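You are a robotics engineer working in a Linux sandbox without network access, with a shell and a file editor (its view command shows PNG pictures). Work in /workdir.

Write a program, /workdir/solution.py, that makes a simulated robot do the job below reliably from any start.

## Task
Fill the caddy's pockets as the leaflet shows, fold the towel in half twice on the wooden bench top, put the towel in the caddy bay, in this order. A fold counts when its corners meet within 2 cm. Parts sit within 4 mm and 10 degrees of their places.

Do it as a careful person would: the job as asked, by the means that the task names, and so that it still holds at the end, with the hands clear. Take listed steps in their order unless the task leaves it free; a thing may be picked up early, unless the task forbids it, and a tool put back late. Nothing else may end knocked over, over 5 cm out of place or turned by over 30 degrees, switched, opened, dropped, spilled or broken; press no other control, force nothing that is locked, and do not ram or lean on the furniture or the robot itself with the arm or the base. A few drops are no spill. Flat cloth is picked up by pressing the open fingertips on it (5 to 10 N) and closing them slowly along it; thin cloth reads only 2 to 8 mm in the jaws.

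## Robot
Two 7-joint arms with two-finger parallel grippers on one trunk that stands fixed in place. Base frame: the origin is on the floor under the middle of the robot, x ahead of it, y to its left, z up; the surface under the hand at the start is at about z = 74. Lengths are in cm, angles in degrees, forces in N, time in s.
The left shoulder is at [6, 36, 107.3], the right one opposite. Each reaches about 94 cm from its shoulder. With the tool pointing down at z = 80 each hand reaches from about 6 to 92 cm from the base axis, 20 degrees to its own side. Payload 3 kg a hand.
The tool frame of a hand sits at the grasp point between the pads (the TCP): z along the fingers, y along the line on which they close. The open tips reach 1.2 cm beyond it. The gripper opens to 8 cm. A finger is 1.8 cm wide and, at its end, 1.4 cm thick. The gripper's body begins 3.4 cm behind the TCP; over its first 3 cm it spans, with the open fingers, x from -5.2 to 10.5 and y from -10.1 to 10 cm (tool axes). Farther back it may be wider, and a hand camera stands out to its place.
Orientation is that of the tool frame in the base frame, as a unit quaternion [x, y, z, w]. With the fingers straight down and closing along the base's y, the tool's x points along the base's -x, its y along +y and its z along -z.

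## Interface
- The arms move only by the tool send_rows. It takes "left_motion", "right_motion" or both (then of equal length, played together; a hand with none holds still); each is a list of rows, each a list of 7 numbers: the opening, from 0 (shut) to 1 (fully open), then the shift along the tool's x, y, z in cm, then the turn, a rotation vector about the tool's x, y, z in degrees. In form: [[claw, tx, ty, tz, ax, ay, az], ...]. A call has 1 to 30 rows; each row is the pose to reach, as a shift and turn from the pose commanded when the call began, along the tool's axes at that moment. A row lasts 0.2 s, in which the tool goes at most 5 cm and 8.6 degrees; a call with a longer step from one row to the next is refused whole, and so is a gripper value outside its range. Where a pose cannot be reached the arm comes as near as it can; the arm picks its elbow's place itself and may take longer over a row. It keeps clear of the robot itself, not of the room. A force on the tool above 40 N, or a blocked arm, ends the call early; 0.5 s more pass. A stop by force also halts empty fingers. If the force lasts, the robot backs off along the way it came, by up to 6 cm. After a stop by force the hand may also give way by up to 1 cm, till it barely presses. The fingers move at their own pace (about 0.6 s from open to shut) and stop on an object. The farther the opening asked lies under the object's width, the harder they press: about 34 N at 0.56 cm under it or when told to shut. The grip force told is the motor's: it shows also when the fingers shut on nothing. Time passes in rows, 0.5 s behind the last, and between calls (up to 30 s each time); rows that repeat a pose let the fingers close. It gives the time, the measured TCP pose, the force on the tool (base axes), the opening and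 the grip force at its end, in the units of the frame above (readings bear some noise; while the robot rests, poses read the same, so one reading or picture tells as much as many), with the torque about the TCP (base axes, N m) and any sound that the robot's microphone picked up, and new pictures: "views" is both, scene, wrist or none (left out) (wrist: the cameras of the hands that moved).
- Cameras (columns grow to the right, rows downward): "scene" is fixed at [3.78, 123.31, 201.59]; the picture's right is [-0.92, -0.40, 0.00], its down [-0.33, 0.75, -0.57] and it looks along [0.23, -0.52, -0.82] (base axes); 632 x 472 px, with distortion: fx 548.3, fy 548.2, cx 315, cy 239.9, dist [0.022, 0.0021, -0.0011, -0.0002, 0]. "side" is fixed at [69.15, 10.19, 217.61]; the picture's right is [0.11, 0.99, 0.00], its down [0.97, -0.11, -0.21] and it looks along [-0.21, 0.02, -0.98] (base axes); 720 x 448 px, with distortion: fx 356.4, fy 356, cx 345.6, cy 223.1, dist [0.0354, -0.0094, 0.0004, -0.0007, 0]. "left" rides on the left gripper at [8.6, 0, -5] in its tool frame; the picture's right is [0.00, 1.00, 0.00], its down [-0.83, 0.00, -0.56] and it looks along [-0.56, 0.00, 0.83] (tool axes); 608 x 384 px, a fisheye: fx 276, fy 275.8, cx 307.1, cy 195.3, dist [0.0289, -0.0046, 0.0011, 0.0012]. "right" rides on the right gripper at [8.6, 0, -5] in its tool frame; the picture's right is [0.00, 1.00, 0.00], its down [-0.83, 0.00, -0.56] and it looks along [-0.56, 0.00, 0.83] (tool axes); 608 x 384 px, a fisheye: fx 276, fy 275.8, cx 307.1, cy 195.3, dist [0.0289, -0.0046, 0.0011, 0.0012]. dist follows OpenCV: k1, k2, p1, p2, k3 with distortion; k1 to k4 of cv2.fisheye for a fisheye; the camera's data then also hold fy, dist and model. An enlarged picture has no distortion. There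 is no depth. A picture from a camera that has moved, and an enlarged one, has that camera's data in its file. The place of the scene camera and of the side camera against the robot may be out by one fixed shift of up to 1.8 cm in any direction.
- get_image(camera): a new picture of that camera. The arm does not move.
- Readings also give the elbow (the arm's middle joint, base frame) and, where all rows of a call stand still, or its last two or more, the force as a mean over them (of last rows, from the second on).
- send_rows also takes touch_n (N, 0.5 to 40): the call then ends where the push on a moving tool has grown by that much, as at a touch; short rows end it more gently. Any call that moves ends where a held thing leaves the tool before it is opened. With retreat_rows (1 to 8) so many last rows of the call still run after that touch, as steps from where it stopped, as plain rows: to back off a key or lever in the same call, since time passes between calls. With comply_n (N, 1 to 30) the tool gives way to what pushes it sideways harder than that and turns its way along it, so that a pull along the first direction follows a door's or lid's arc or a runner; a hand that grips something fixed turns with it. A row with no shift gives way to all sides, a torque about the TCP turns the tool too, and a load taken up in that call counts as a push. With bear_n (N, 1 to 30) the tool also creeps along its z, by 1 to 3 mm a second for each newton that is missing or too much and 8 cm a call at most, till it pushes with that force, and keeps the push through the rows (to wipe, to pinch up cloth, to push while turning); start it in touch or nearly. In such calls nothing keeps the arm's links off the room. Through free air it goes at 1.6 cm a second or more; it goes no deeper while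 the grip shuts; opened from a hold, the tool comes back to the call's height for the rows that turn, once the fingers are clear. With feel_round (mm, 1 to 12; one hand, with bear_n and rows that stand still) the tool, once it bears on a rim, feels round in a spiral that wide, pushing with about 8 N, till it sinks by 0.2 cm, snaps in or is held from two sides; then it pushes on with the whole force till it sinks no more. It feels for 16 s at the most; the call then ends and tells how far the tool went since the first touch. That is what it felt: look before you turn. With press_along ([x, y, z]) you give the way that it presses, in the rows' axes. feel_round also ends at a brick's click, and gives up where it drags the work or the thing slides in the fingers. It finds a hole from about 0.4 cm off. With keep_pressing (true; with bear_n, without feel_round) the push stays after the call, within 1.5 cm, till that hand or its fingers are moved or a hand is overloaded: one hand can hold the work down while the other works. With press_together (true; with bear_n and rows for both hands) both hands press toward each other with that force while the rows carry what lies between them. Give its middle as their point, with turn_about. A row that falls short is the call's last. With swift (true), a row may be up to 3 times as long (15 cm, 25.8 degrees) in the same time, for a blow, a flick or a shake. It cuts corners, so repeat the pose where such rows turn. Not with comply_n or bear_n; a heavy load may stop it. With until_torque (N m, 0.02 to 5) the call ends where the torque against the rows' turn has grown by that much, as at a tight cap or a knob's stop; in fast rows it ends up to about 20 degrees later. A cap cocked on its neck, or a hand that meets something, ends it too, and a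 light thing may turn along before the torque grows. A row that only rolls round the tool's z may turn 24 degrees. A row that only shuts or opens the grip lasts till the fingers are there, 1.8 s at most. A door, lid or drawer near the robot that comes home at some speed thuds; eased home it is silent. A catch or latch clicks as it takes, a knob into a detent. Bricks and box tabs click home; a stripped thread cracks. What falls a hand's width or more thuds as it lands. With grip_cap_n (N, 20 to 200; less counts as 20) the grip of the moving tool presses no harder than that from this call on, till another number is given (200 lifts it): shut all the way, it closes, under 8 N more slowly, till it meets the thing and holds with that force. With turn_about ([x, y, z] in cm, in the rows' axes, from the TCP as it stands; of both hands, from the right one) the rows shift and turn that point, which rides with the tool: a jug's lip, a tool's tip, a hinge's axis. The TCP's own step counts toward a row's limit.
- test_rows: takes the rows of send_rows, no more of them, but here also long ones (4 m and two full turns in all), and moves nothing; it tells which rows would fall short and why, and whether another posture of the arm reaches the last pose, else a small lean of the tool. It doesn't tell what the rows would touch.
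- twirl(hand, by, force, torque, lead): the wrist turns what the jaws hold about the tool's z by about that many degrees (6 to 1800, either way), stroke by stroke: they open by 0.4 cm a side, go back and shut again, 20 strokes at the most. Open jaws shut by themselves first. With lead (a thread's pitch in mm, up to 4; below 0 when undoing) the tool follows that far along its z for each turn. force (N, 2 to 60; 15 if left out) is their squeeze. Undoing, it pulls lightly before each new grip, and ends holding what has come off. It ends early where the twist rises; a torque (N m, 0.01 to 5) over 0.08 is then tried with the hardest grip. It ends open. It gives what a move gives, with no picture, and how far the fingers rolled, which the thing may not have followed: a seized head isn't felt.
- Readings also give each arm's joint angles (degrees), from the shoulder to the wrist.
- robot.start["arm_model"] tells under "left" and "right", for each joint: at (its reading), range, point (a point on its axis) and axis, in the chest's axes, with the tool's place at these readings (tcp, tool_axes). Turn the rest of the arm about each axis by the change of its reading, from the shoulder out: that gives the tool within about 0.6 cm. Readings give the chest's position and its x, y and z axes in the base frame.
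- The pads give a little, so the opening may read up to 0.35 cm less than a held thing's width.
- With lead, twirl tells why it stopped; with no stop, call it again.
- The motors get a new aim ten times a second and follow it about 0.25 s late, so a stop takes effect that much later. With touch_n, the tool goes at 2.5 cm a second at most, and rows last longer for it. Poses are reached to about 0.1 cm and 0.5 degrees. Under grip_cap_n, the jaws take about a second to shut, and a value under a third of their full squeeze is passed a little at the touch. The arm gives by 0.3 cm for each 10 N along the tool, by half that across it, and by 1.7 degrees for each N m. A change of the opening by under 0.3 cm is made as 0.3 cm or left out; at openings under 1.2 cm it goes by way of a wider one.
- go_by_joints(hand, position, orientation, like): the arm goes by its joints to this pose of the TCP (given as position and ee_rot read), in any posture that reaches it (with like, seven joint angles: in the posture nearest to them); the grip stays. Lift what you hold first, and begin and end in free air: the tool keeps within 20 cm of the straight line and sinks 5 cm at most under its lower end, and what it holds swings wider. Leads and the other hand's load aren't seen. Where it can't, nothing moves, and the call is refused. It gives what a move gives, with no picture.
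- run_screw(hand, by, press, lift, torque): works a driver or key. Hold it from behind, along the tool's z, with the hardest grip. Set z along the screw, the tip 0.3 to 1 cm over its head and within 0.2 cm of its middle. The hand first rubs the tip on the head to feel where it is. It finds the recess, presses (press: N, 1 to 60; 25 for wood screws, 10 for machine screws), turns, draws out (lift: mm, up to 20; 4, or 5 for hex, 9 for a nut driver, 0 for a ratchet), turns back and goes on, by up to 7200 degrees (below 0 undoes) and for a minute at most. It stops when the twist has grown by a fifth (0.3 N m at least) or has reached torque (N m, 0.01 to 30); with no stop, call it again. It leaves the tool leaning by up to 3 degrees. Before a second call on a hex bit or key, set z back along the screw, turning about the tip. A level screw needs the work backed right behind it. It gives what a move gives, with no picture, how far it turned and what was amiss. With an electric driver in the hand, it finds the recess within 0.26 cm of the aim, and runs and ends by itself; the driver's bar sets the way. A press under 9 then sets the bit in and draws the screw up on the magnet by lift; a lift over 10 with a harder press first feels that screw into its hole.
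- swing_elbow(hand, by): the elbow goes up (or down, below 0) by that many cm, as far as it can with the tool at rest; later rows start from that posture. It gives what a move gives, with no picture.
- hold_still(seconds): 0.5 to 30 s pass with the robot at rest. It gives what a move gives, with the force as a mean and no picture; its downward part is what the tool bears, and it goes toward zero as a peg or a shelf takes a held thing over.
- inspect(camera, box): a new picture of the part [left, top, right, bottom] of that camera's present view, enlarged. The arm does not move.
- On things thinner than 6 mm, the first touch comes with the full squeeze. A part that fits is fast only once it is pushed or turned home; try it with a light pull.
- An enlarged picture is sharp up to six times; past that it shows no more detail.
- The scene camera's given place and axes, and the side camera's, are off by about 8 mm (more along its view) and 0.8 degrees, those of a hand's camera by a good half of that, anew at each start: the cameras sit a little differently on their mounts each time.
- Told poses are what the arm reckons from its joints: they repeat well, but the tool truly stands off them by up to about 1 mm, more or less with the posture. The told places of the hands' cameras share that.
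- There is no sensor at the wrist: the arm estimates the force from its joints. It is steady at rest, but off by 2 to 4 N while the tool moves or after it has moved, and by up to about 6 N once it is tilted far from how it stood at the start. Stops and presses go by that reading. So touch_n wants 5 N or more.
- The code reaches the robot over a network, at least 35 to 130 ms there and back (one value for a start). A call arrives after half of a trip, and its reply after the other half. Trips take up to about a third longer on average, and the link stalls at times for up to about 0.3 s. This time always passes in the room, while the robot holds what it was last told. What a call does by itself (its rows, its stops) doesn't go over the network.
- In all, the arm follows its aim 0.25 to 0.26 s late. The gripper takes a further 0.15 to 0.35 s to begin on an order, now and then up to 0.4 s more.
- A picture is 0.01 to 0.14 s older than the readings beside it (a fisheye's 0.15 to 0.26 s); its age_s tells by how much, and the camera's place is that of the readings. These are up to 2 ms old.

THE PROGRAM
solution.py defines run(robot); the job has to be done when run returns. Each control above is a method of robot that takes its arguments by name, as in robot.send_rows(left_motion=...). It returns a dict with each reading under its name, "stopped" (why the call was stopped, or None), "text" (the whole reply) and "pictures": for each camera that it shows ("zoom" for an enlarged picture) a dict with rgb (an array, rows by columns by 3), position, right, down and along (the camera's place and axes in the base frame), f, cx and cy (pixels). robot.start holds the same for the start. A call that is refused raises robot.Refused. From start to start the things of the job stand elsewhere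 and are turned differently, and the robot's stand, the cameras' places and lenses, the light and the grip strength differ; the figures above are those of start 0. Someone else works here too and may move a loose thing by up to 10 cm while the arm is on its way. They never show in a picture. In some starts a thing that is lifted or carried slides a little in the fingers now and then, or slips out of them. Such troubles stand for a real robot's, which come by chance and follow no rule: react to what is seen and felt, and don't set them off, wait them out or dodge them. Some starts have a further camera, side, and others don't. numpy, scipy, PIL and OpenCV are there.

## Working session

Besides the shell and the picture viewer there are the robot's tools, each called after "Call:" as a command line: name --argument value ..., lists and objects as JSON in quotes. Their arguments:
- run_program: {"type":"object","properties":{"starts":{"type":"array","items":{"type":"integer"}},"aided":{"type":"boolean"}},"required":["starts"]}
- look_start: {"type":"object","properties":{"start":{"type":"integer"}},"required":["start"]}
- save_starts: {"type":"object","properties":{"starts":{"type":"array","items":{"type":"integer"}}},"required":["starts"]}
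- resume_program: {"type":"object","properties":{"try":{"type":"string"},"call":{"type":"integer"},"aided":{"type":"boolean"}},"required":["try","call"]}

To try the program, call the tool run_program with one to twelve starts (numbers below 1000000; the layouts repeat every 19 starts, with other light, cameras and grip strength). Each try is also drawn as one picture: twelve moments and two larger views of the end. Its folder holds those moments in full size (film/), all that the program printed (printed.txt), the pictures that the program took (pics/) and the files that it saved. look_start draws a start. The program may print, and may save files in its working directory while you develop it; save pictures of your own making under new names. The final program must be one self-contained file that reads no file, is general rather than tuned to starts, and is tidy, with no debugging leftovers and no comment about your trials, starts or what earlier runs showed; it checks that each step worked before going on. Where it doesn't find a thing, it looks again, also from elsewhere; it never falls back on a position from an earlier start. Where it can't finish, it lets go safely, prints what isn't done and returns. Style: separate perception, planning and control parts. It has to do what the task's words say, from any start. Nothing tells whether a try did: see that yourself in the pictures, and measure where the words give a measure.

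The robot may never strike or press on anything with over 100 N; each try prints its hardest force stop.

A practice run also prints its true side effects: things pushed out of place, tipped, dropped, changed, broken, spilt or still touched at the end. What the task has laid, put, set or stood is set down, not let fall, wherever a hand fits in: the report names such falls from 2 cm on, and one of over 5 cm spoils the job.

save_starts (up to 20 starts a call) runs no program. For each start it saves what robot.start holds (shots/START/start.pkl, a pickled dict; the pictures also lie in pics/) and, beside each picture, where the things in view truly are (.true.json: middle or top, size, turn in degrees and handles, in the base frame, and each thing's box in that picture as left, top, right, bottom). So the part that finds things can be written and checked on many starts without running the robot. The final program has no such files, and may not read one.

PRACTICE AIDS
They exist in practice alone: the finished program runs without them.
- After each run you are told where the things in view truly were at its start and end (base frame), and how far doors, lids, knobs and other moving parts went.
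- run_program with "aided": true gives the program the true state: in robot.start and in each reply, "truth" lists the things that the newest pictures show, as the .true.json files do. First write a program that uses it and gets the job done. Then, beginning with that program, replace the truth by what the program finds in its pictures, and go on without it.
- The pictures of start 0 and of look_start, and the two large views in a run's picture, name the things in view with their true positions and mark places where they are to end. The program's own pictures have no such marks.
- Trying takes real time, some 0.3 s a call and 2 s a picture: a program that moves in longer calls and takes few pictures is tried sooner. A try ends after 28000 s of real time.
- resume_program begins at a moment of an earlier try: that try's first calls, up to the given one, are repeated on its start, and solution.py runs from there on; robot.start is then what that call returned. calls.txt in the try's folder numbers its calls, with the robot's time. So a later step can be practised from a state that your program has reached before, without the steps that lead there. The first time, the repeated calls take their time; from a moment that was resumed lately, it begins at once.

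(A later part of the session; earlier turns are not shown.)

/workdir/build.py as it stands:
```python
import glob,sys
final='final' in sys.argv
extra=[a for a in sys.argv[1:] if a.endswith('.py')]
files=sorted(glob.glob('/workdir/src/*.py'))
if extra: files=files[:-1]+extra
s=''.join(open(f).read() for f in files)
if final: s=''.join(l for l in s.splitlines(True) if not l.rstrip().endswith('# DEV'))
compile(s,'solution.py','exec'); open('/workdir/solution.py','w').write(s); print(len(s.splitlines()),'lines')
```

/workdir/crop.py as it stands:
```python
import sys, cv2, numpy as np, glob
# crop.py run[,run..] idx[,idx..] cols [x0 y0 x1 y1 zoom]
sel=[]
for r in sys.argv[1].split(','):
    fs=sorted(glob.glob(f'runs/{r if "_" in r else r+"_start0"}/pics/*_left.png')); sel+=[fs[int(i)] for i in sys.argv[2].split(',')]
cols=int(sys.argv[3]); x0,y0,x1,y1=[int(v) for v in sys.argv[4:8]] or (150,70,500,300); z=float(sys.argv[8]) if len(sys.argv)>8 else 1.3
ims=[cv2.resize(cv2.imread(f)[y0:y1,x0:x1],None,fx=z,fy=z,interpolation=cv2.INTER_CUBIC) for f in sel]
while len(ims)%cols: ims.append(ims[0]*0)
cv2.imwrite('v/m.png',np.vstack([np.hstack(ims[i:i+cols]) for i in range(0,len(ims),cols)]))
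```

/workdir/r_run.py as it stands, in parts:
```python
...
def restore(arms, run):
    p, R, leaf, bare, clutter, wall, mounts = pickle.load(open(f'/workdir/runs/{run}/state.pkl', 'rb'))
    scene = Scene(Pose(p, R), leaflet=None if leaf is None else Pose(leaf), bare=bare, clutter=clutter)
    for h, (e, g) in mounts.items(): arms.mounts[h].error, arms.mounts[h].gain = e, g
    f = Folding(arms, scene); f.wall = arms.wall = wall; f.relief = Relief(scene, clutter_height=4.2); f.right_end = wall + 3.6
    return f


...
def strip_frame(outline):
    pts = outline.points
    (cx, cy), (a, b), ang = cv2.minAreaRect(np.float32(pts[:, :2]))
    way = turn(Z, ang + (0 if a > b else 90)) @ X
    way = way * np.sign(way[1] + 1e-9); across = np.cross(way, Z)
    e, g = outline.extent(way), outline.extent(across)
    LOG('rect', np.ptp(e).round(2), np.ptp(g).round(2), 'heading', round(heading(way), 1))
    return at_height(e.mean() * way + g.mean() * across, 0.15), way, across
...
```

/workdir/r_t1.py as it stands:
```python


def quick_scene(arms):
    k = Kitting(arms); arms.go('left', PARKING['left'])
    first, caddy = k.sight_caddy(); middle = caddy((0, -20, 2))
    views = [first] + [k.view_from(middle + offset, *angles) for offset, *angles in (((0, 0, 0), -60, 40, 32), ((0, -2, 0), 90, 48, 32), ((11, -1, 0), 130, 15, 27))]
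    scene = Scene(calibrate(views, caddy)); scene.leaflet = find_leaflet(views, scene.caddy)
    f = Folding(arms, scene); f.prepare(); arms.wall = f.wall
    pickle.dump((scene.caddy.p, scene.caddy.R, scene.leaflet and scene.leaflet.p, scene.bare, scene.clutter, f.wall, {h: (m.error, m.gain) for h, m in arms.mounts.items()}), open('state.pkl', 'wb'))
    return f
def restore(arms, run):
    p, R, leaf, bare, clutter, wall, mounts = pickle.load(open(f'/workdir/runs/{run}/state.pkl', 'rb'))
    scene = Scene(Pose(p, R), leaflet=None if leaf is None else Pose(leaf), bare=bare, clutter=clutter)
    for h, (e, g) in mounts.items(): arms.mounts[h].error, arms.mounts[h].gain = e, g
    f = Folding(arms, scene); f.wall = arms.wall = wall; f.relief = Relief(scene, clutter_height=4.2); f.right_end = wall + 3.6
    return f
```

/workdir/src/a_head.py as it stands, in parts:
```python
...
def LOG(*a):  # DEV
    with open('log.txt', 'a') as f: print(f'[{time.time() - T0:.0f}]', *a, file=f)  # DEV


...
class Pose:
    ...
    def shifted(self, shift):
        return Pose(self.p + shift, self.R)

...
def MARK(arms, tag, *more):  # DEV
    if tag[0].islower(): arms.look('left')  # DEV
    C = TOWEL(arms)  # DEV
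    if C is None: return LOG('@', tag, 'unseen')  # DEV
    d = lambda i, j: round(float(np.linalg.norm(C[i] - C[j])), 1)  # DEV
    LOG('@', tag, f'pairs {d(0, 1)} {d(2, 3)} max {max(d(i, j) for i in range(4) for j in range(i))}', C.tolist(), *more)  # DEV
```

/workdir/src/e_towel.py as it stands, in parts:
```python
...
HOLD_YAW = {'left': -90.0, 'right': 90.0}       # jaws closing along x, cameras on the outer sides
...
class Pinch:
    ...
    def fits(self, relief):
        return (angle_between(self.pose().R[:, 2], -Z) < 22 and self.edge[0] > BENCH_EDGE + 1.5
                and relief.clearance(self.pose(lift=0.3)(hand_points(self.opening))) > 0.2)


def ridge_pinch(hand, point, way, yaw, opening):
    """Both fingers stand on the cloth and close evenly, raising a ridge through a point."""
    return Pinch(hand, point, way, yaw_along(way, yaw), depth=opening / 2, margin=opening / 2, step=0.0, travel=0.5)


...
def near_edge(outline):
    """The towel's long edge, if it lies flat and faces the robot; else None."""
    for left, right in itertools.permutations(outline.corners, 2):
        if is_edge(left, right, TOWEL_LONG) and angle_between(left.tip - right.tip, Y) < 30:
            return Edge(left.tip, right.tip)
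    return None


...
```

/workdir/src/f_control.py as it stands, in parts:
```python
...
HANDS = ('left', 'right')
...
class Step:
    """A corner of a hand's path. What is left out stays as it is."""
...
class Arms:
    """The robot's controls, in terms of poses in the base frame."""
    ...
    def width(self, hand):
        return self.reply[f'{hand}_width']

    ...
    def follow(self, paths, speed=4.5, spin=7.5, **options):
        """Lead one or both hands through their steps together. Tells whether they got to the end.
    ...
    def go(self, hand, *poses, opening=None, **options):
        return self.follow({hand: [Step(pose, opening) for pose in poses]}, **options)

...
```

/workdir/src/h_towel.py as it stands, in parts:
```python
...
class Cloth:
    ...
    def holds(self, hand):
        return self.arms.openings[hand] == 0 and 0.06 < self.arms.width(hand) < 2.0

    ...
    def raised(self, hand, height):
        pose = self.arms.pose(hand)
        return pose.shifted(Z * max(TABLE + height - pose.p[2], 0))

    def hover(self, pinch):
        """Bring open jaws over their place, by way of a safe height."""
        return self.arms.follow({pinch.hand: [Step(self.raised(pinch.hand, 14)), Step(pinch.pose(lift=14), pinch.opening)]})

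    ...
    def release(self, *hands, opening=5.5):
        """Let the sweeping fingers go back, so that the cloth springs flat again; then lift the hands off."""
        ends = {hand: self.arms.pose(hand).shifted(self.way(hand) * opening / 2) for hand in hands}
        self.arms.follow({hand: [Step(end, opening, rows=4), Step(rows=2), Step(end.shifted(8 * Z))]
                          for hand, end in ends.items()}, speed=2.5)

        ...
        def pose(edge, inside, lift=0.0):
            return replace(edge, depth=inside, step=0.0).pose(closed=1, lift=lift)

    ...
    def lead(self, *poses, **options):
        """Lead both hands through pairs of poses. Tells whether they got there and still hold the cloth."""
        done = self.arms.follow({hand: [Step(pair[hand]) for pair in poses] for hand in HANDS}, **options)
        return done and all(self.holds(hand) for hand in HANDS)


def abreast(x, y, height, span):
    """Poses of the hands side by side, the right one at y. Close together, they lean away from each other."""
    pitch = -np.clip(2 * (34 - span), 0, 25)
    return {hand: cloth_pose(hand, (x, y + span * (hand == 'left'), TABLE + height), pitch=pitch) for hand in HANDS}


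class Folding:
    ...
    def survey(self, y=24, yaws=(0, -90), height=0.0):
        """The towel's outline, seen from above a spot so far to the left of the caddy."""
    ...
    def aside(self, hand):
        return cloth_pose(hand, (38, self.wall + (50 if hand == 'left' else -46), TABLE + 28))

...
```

View /workdir/v/m.png

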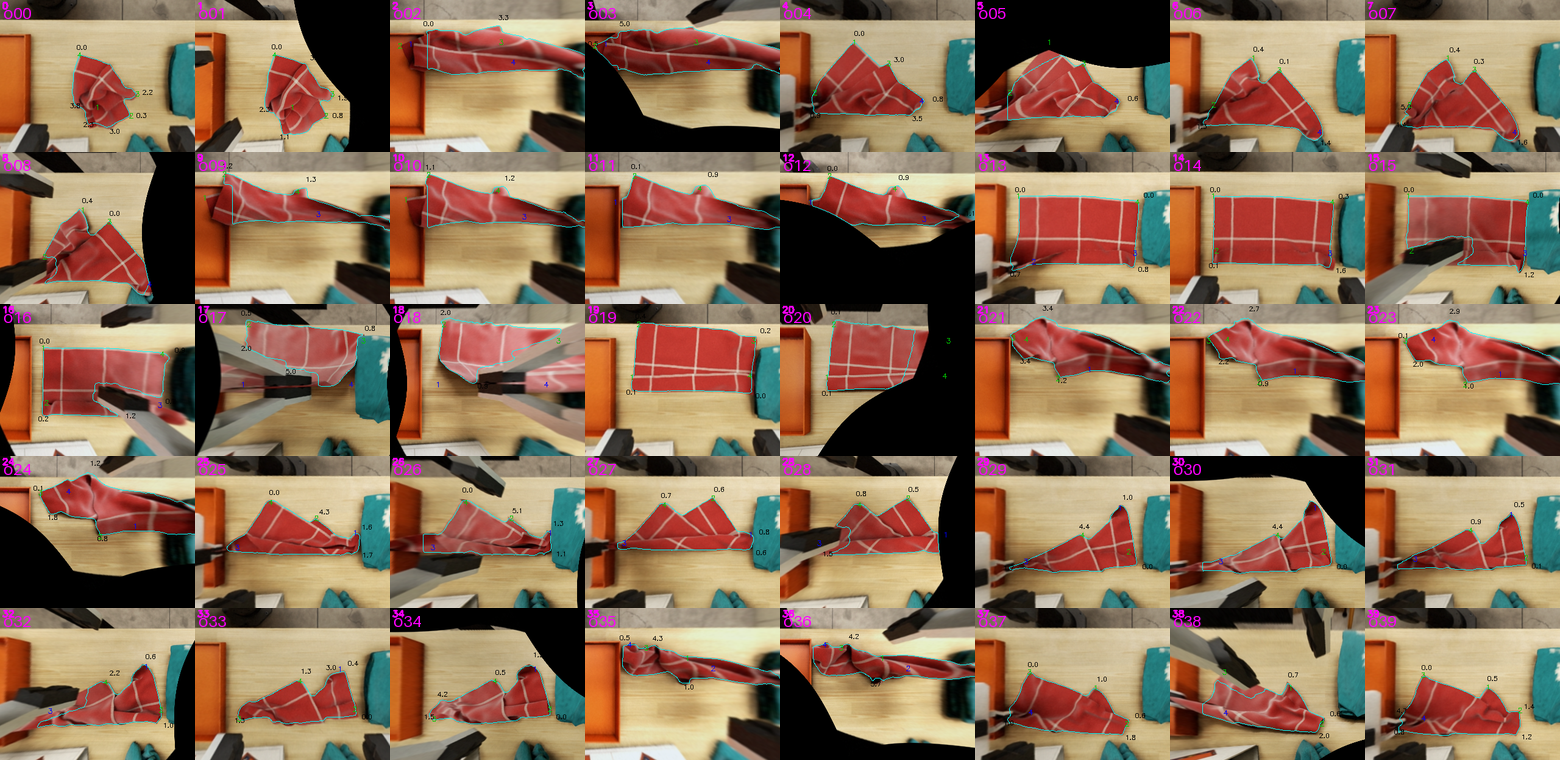

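```bash
cd /workdir
grep -n " 22[2-6]\.[0-9] s" runs/038_start1/calls.txt; grep -a '#14' runs/038_start1/log.txt | cut -c1-300; cat >> r_d1.py <<'E'
def ridge(f, P, gather=1.6, ease=0.3, press=7, rows=6):
    arms, cloth = f.arms, f.cloth
    cloth.sweeper.update({p.hand: np.sign(p.pose().R[:, 1] @ p.way) for p in P})
    arms.follow({p.hand: [Step(p.pose(lift=7), p.opening), Step(p.pose(lift=1.4))] for p in P}, speed=3)
    arms.follow({p.hand: [Step(p.pose())] for p in P}, speed=0.6)
    arms.follow({p.hand: [Step(rows=4), Step(opening=max(p.opening - 2 * gather, 0), rows=rows), Step(rows=2)] for p in P}, bear_n=press)
    MARK(arms, 'gathered', *[(arms.pose(p.hand).p, arms.width(p.hand)) for p in P])
    arms.follow({p.hand: [Step(arms.pose(p.hand).shifted(ease * Z), rows=2), Step(opening=0.0, rows=3), Step()] for p in P})
    MARK(arms, 'shut', *[(arms.pose(p.hand).p, arms.width(p.hand)) for p in P])
    return all(cloth.holds(p.hand) for p in P)
def drapeA(f, opening=5.8, mid=13.7, low=2.2, inset=1.6, **kw):
    arms, cloth = f.arms, f.cloth
    edge = near_edge(f.survey()); LOG(edge)
    P = [ridge_pinch(h, (edge.left - inset * edge.along if h == 'left' else edge.right + inset * edge.along) + mid * edge.inward, -edge.inward, HOLD_YAW[h], opening) for h in HANDS]
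    LOG('fits', [p.fits(f.relief) for p in P])
    for p in P: cloth.hover(p)
    if not ridge(f, P, **kw): return False
    span = np.linalg.norm(arms.pose('left').p - arms.pose('right').p); y = f.wall + 2.2 + inset
    cloth.lead({h: cloth.raised(h, 8) for h in HANDS}, abreast(44, y, 20, span), abreast(28, y, 20, span), speed=3)
    MARK(arms, 'hang 1', arms.pose('left').p, arms.pose('right').p)
    cloth.lead(abreast(27.5, y, 7, span), abreast(32, y, 3.5, span), abreast(47, y, 3.0, span), abreast(50, y, low, span), speed=2)
    MARK(arms, 'held 1', arms.pose('left').p, arms.pose('right').p)
    cloth.sweeper = {h: np.sign(arms.pose(h).R[0, 1]) for h in HANDS}; cloth.release(*HANDS, opening=4.0)
    arms.go('right', cloth.raised('right', 16), f.aside('right'))
    o = f.survey(yaws=(0,), height=0.15); MARK(arms, 'FOLD1'); strip_frame(o)
    return True
E
cat > r_x.py <<'E'
def run(robot):
    arms = Arms(robot); f = restore(arms, '038_start1'); cloth = f.cloth
    try: drapeA(f)
    except Exception: LOG(__import__('traceback').format_exc())
E
cat r_t1.py r_d1.py r_x.py > r_run.py; python build.py r_run.py
```

```text
117:117 225.0 s send_rows
118:118 225.2 s get_image
[631] #14 225.0 [[38.3, 27.4, 74.1], [56.1, 28.4, 74.6], [57.0, 65.7, 76.7], [40.1, 66.4, 74.1]] area 861 [(38.4,27.6 a88 s39/22), (60.6,27.1 a85 s22/39), (62.1,66.2 a68 s4/3), (40.5,66.9 a96 s21/39)]
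2411 lines
```

```bash
cd /workdir; sed -i "s/038_start1/038_start0/" r_x.py; cat r_t1.py r_d1.py r_x.py > r_run.py; python build.py r_run.py
```

```text
2411 lines
```

Call:
resume_program --try "038_start0" --call 60 --aided true

```text
start 0: the program ran to its end; ended at 183 s after 20 calls; force stops 0; side effects: none; picture: runs/060_start0/film.png
truly, at the start (base frame, cm): spare servo middle [42.7, -13.2, 77.2], turned -90.0 degrees; grease pot middle [53.1, -10.1, 77.6], turned -118.0 degrees; fuse case middle [38.1, -13.2, 77.3], turned -90.0 degrees; spare motor middle [47.7, -13.2, 78.5], turned -90.0 degrees; purple cell middle [62.9, -11.0, 78.6], turned -90.0 degrees; purple cell middle [62.9, -15.4, 78.6], turned -90.0 degrees; battery pack middle [54.4, -23.1, 75.0], turned -175.0 degrees; towel middle [50.5, 39.5, 76.1], its own corners [[55.9, 37.6, 74.1], [53.2, 50.4, 75.6], [51.2, 48.2, 74.1], [39.9, 30.4, 74.1]], 25% lying open; wooden bench top top [67.5, 37.0, 74.0], turned 90.0 degrees; caddy bay top [50.5, 13.0, 74.6], turned -90.0 degrees; processor module middle [57.1, -52.8, 76.4], turned -90.0 degrees; cube relay middle [62.7, -57.3, 76.9], turned -90.0 degrees; cube relay middle [62.7, -51.1, 76.9], turned -90.0 degrees; module board middle [65.5, -57.3, 75.0], turned -90.0 degrees; driver module middle [68.3, -57.3, 76.6], turned -90.0 degrees; driver module middle [68.3, -51.3, 76.6], turned -90.0 degrees
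truly, at the end (base frame, cm): spare servo middle [42.7, -13.2, 77.2], turned -90.0 degrees; grease pot middle [53.1, -10.1, 77.6], turned -118.0 degrees; fuse case middle [38.1, -13.2, 77.3], turned -90.0 degrees; spare motor middle [47.7, -13.2, 78.5], turned -90.0 degrees; purple cell middle [62.9, -11.0, 78.6], turned -90.0 degrees; purple cell middle [62.9, -15.4, 78.6], turned -90.0 degrees; battery pack middle [54.4, -23.1, 75.0], turned -175.0 degrees; towel middle [45.0, 44.4, 74.3], its own corners [[41.1, 24.2, 74.1], [39.1, 24.7, 74.4], [38.2, 64.4, 74.3], [38.8, 63.6, 74.1]], 50% lying open; wooden bench top top [67.5, 37.0, 74.0], turned 90.0 degrees; caddy bay top [50.5, 13.0, 74.6], turned -90.0 degrees; spares board middle [50.5, -13.2, 75.2], turned -90.0 degrees; pit caddy middle [50.5, 9.0, 75.5], turned -90.0 degrees; folded team t-shirt middle [48.9, 77.7, 77.1], turned -89.0 degrees; processor module middle [57.1, -52.8, 76.4], turned -90.0 degrees
```

```bash
cd /workdir; for r in 060; do cut -c1-290 runs/${r}_start0/log.txt | grep -v '#'; done; python crop.py 060 0,2,3,4,5,6 3 50 0 560 340 1.0; tail -2 runs/060_start0/calls.txt
```

```text
[13] Edge(left=array([38.7 , 67.31, 74.15]), right=array([35.13, 28.9 , 74.15]))
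[13] fits [True, True]
[102] @ gathered pairs 23.3 22.7 max 45.9 [[59.7, 26.3, 75.4], [36.5, 28.4, 74.2], [40.1, 67.8, 74.3], [62.4, 64.2, 76.6]] (array([52.14, 64.47, 75.42]), 2.65) (array([49.02, 29.31, 75.47]), 2.62)
[166] @ shut pairs 20.5 22.4 max 45.3 [[57.5, 25.8, 75.1], [37.1, 28.1, 74.2], [40.5, 67.8, 74.3], [62.4, 63.7, 76.6]] (array([52.1 , 64.45, 75.47]), 0.24) (array([48.93, 29.26, 75.49]), 0.27)
[191] @ hang 1 pairs 3.5 5.0 max 40.1 [[28.9, 24.4, 83.7], [27.4, 25.0, 80.6], [27.7, 64.4, 80.7], [31.9, 62.6, 82.7]] [27.97 62.58 94.02] [27.96 27.16 94.  ]
[225] @ held 1 pairs 2.1 1.1 max 40.4 [[40.2, 24.3, 74.1], [38.2, 24.9, 74.3], [38.0, 64.6, 74.3], [38.6, 63.7, 74.1]] [50.03 62.45 76.16] [50.05 27.15 76.25]
[252] @ FOLD1 pairs 2.1 1.0 max 40.3 [[41.1, 24.2, 74.1], [39.1, 24.7, 74.4], [38.2, 64.4, 74.3], [38.8, 63.6, 74.1]]
[252] rect 39.04 14.09 heading 90.5
79 182.7 s send_rows
80 182.9 s get_image
```

View /workdir/v/m.png

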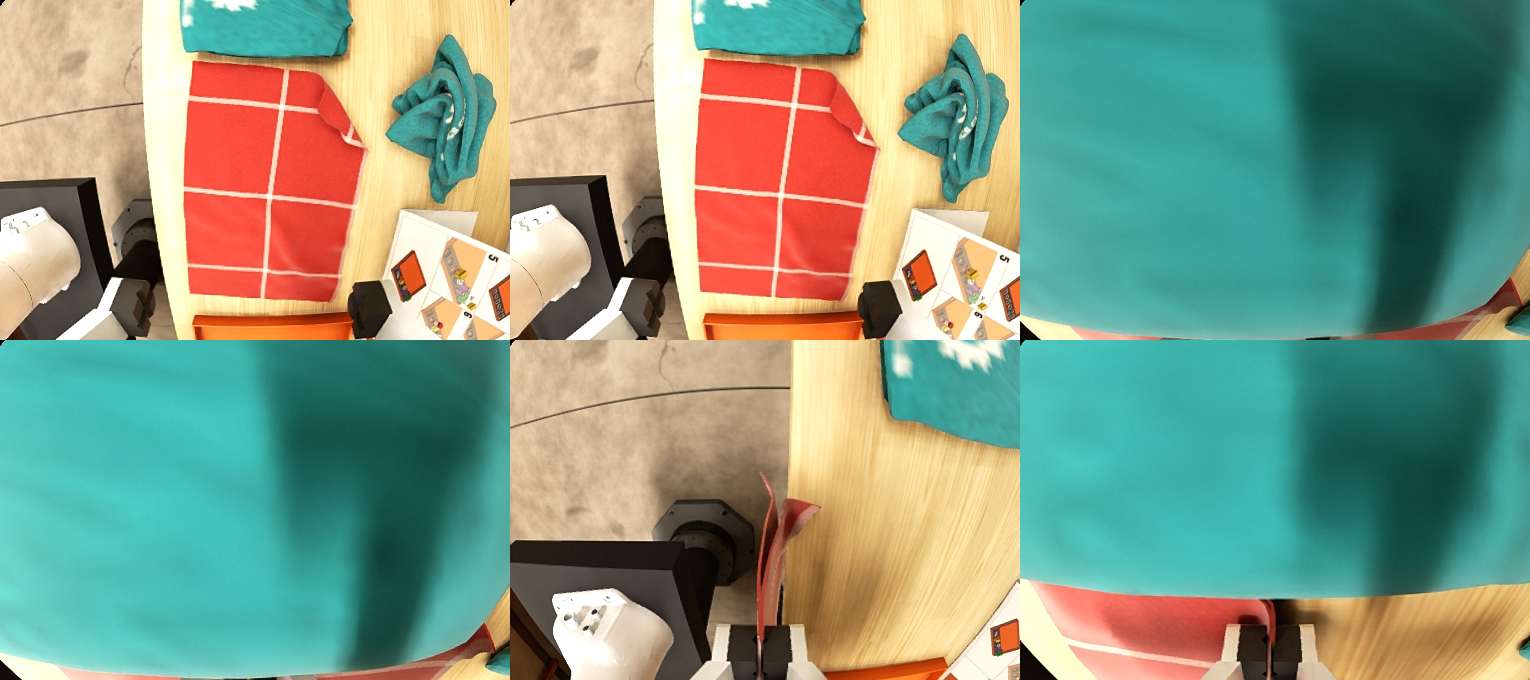

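```bash
cd /workdir && ls && wc -l src/*.py
```

```text
__pycache__
build.py
cam.py
crop.py
dev.py
ed.py
ex.py
kin.py
lg.py
mont.py
pics
queue.txt
r_d1.py
r_run.py
r_t1.py
r_t2.py
r_t3.py
r_x.py
runs
shots
solution.py
src
start0
t1.py
t10.py
t11.py
t12.py
t13.py
t14.py
t15.py
t16.py
t17.py
t18.py
t19.py
t2.py
t20.py
t21.py
t22.py
t3.py
t4.py
t5.py
t6.py
t7.py
t8.py
t9.py
tab.py
tw.py
v
variant.txt
   118 src/a_head.py
   155 src/b_models.py
   285 src/c_view.py
   390 src/d_find.py
   127 src/d_towel.py
   316 src/e_plan.py
   122 src/e_towel.py
   116 src/f_control.py
   254 src/g_parts.py
   324 src/h_towel.py
     5 src/z_run.py
  2212 total
```

```bash
cd /workdir && cat src/d_towel.py src/e_towel.py
```

```text
# ======================================================================================
# Perception: the towel
# ======================================================================================

CELL_CM = 0.2
BENCH_GRID = np.stack(np.meshgrid(np.arange(24, 84, CELL_CM), np.arange(-20, 100, CELL_CM), [TABLE + 0.15],
                                  indexing='ij'), -1)[:, :, 0]


def round_brush(radius):
    return cv2.getStructuringElement(cv2.MORPH_ELLIPSE, (2 * int(radius / CELL_CM) + 1,) * 2)


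def in_sight(view, solids, height):
    """The cells of BENCH_GRID that a view shows, with some solids (each given by its corners) in the way."""
    eye, hidden = view.pose.p, np.zeros(BENCH_GRID.shape[:2], np.uint8)
    for corners in solids:
        spots = eye + (corners - eye) * (BENCH_GRID[0, 0, 2] + height - eye[2]) / np.minimum(corners[:, 2:] - eye[2], -1)
        cells = np.int32(((spots - BENCH_GRID[0, 0])[:, 1::-1] / CELL_CM).round())
        cv2.fillConvexPoly(hidden, cv2.convexHull(cells), 1)
    return (sample(view.clear, view.project(BENCH_GRID + height * Z)) > 0.5) & (cv2.dilate(hidden, round_brush(0.2)) == 0)


def towel_mask(view, seen, height):
    """The cells of BENCH_GRID in which a view shows the towel: red cloth, and the pale stripes that adjoin it."""
    r, g, b = np.moveaxis(sample(view.rgb, view.project(BENCH_GRID + height * Z)) + 6, -1, 0)
    red = np.uint8(seen & (r - g > 0.2 * r + 8) & (g - b < 0.21 * (r - g)) & (b - g < 0.4 * (r - g)))
    red = cv2.morphologyEx(red, cv2.MORPH_OPEN, round_brush(0.4))
    pale = seen & (r * b > 0.96 * g * g) & (r > 1.06 * g) & (g - b < 0.14 * r) & (r > 70)
    cloth = cv2.morphologyEx(red | pale & cv2.dilate(red, round_brush(1.0)), cv2.MORPH_OPEN, round_brush(0.2))
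    return cv2.morphologyEx(cloth, cv2.MORPH_CLOSE, round_brush(0.8)) > 0


def find_towel(views, caddy, height=0.0):
    """The towel's outline. From two sides, its raised parts count where they stand."""
    walls = [caddy(solid.corners) for solid in CADDY_BODY[1:]]
    seen = np.array([in_sight(view, walls, height) for view in views])
    masks = np.array([towel_mask(view, cells, height) for view, cells in zip(views, seen)])
    return Outline(ndimage.binary_fill_holes(largest_patch(masks.any(0) & (masks | ~seen).all(0))), seen.any(0))


@dataclass(eq=False)
class Corner:
    """A convex corner of the towel's outline."""
    tip: np.ndarray
    sides: np.ndarray       # the directions in which the outline leaves the tip: clockwise, anticlockwise
    straight: np.ndarray    # how far the outline runs straight along each of them

    @property
    def angle(self):
        return angle_between(*self.sides)

    @property
    def outward(self):
        return -unit(self.sides.sum(0))

    @property
    def doubt(self):
        """Near 0 for what looks like a true corner of the cloth, lying flat."""
        return max(self.angle - 92, (88 - self.angle) / 3, 0) / 15 + np.maximum(7 - self.straight, 0).sum() / 6

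    def __repr__(self): return f'({self.tip[0]:.1f},{self.tip[1]:.1f} a{self.angle:.0f} s{self.straight[0]:.0f}/{self.straight[1]:.0f})'  # DEV


class Outline:
    """The towel's outline on the bench: points at even spacing, anticlockwise."""

    def __init__(self, mask, seen):
        self.mask, self.area = mask, mask.sum() * CELL_CM ** 2
        self.points, self.corners = np.zeros((0, 3)), []
        if self.area < 10:
            return
        ring = max(cv2.findContours(np.uint8(mask), cv2.RETR_EXTERNAL, cv2.CHAIN_APPROX_NONE)[0], key=len)[:, 0]
        ring = ndimage.gaussian_filter1d(BENCH_GRID[ring[:, 1], ring[:, 0]], 1.0, axis=0, mode='wrap')
        ring = ring if np.cross(ring, np.roll(ring, -1, 0))[:, 2].sum() > 0 else ring[::-1]
        along = np.r_[0, np.cumsum(np.linalg.norm(np.roll(ring, -1, 0) - ring, axis=1))]
        self.points = np.stack([np.interp(np.arange(0, along[-1], CELL_CM), along[:-1], axis, period=along[-1])
                                for axis in ring.T], -1)
        span = int(3.0 / CELL_CM)
        back, ahead = (unit(np.roll(self.points, shift, 0) - self.points) for shift in (span, -span))
        bend = np.degrees(np.arctan2(np.cross(ahead, back)[:, 2], -(ahead * back).sum(1)))
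        peaks = (bend > 40) & (bend == ndimage.maximum_filter1d(bend, 2 * span, mode='wrap'))
        cells = (self.points - BENCH_GRID[0, 0])[:, 1::-1] / CELL_CM
        peaks &= sample(cv2.erode(np.float32(seen), round_brush(0.6), borderValue=0), cells) > 0.5
        self.corners = [self._corner(index) for index in np.flatnonzero(peaks)]

    def _corner(self, index):
        ring = np.roll(self.points, -index, 0)
        runs = [ring[:len(ring) // 2:-1], ring[:len(ring) // 2]]
        lines = [fit_line(run[int(0.8 / CELL_CM):int(5.0 / CELL_CM)]) for run in runs]
        (start, way), (other_start, other_way) = lines
        tip = start + way * np.cross(other_start - start, other_way)[2] / (np.cross(way, other_way)[2] + 1e-9)
        tip = tip if np.linalg.norm(tip - ring[0]) < 0.9 else ring[0]
        return Corner(tip, np.array([way, other_way]), np.array([straight_length(run) for run in runs]))

    def nearest(self, point, within):
        """The corner nearest to a point, or None."""
        near = [corner for corner in self.corners if np.linalg.norm((corner.tip - point)[:2]) < within]
        return min(near, key=lambda corner: np.linalg.norm(corner.tip - point), default=None)

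    def extent(self, way):
        """How far the outline reaches back and forth along a direction."""
        return np.percentile(self.points @ way, (4, 96))


def is_edge(first, second, length):
    """Do two corners, in anticlockwise order, bound a flat and straight edge of this length?"""
    chord = second.tip - first.tip
    return (abs(np.linalg.norm(chord) - length) < 1.5 and max(first.doubt, second.doubt) < 0.8
            and max(angle_between(first.sides[1], chord), angle_between(second.sides[0], -chord)) < 12)


def fit_line(points):
    """A point on the line that fits some points best, and its direction from the first toward the last."""
    way = np.linalg.svd(points - points.mean(0), full_matrices=False)[2][0]
    return points.mean(0), way * np.sign(way @ (points[-1] - points[0]))


def straight_length(run):
    """How far a run of points keeps close to its chord."""
    for end in range(10, len(run), 3):
        chord = run[end] - run[3]
        if abs(np.cross(run[3:end] - run[3], unit(chord))[:, 2]).max() > 0.35 + 0.02 * np.linalg.norm(chord):
            return np.linalg.norm(run[end - 3] - run[0])
    return np.linalg.norm(run[-1] - run[0])


# ======================================================================================
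# Planning: pinches and paths for the towel
# ======================================================================================

TOWEL_LONG, TOWEL_SHORT = 39.2, 27.3
HOLD_YAW = {'left': -90.0, 'right': 90.0}       # jaws closing along x, cameras on the outer sides
PINCH_LEVEL = TABLE + TIP + 0.25                # TCP height at which the tips touch a sheet of cloth
NEAR_EDGE = 35.5                                # x at which the towel's near edge is to lie
INSET = 1.2                                     # corners are held this far from the side edges


def cloth_pose(hand, point, yaw=None, pitch=0.0):
    """A downward tool at a point, leaning outward as far as the arm needs to get there."""
    yaw, offset = HOLD_YAW[hand] if yaw is None else yaw, vec(*point) - SHOULDERS[hand]
    lack = np.hypot(*offset[:2]) - 78.0 + ((point[2] - 88.0) / 11) ** 2
    gain = 0.3 * max(np.cos(np.radians(yaw - heading(offset))), 0.3)
    return Pose(point, tool_turn(yaw, min(pitch, -min(lack / gain, 40)) if lack > 0 else pitch))


def at_height(point, height):
    return vec(*point[:2], TABLE + height)


@dataclass(eq=False)
class Pinch:
    """One finger pins the cloth, the other sweeps its edge in from outside and presses it against the first."""
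    hand: str
    edge: np.ndarray        # where the sweep meets the edge
    way: np.ndarray         # from the pinning finger toward the sweeping one
    yaw: float
    depth: float = 4.8
    margin: float = 1.0
    step: float = 0.15      # the pinning finger stands this much higher than the other
    travel: float = 1.0     # the sweeping finger's share of the closing

    @property
    def opening(self):
        return self.depth + self.margin

    def pose(self, closed=0.0, lift=0.0):
        """The tool's pose when the jaws have closed by this share."""
        point = self.edge + self.way * ((0.5 + closed * (0.5 - self.travel)) * self.opening - self.depth)
        level = cloth_pose(self.hand, (*self.edge[:2], PINCH_LEVEL), self.yaw)
        roll = turn(np.cross(Z, self.way), np.degrees(self.step / (self.opening + 1)))
        return Pose((*point[:2], PINCH_LEVEL + lift), roll @ level.R)

    def fits(self, relief):
        return (angle_between(self.pose().R[:, 2], -Z) < 22 and self.edge[0] > BENCH_EDGE + 1.5
                and relief.clearance(self.pose(lift=0.3)(hand_points(self.opening))) > 0.2)


def ridge_pinch(hand, point, way, yaw, opening):
    """Both fingers stand on the cloth and close evenly, raising a ridge through a point."""
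    return Pinch(hand, point, way, yaw_along(way, yaw), depth=opening / 2, margin=opening / 2, step=0.0, travel=0.5)


def yaw_along(way, near):
    """The yaw, nearest to a given one, at which the jaws close along a direction."""
    return near + wrap(heading(way) - 90 - near, 180)


def pinch_at(hand, corner, yaw, step):
    """The pinch of a corner by jaws that are turned to a yaw."""
    way = turn(Z, yaw) @ Y
    way = way * np.sign(way @ corner.outward)
    inside = corner.tip - INSET * np.sqrt(2) * corner.outward
    return Pinch(hand, inside + way * (way @ (corner.tip - inside)), way, yaw, step=step)


def plan_pinch(hand, corner, relief, step=0.2):
    """The best pinch of a corner that keeps clear of all else, or None."""
    def cost(pinch):
        return (angle_between(pinch.way, corner.outward) / 45 + angle_between(pinch.pose().R[:, 2], -Z) / 10
                + abs(pinch.yaw - HOLD_YAW[hand]) / 120)

    pinches = [pinch_at(hand, corner, yaw, step) for yaw in middle_yaw(hand, corner.tip) + np.arange(-135, 136, 10)]
    return next((pinch for pinch in sorted(pinches, key=cost)
                 if angle_between(pinch.way, corner.outward) < 50 and pinch.fits(relief)), None)


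@dataclass(eq=False)
class Edge:
    """A straight edge on the towel's near side, by its two ends."""
    left: np.ndarray
    right: np.ndarray

    @property
    def along(self):
        return unit(self.left - self.right)

    @property
    def inward(self):
        return np.cross(self.along, Z)

    def hold_point(self, hand):
        return self.left - INSET * self.along if hand == 'left' else self.right + INSET * self.along

    def pinch(self, hand):
        return Pinch(hand, self.hold_point(hand), -self.inward, yaw_along(self.inward, HOLD_YAW[hand]))


def near_edge(outline):
    """The towel's long edge, if it lies flat and faces the robot; else None."""
    for left, right in itertools.permutations(outline.corners, 2):
        if is_edge(left, right, TOWEL_LONG) and angle_between(left.tip - right.tip, Y) < 30:
            return Edge(left.tip, right.tip)
    return None


def partner_cost(corner, held):
    """How unlikely it is that a corner shares a long edge with the one that is held at a point."""
    distance = np.linalg.norm(corner.tip - held) + 3.5
    return min(abs(distance - TOWEL_LONG) / 3, 1.8 + abs(distance - 47) / 6)


def landing(target, inward, half, short, height):
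    """The last points of a fold: from over the crease down to where the held edge falls onto a target."""
    crease, radius = at_height(target + half * inward, height), half - short
    return [crease + share * radius * (np.sin(angle) * Z - np.cos(angle) * inward)
            for angle, share in ((np.radians(48), 0.88), (np.radians(20), 0.96), (0.0, 1.0))]
```

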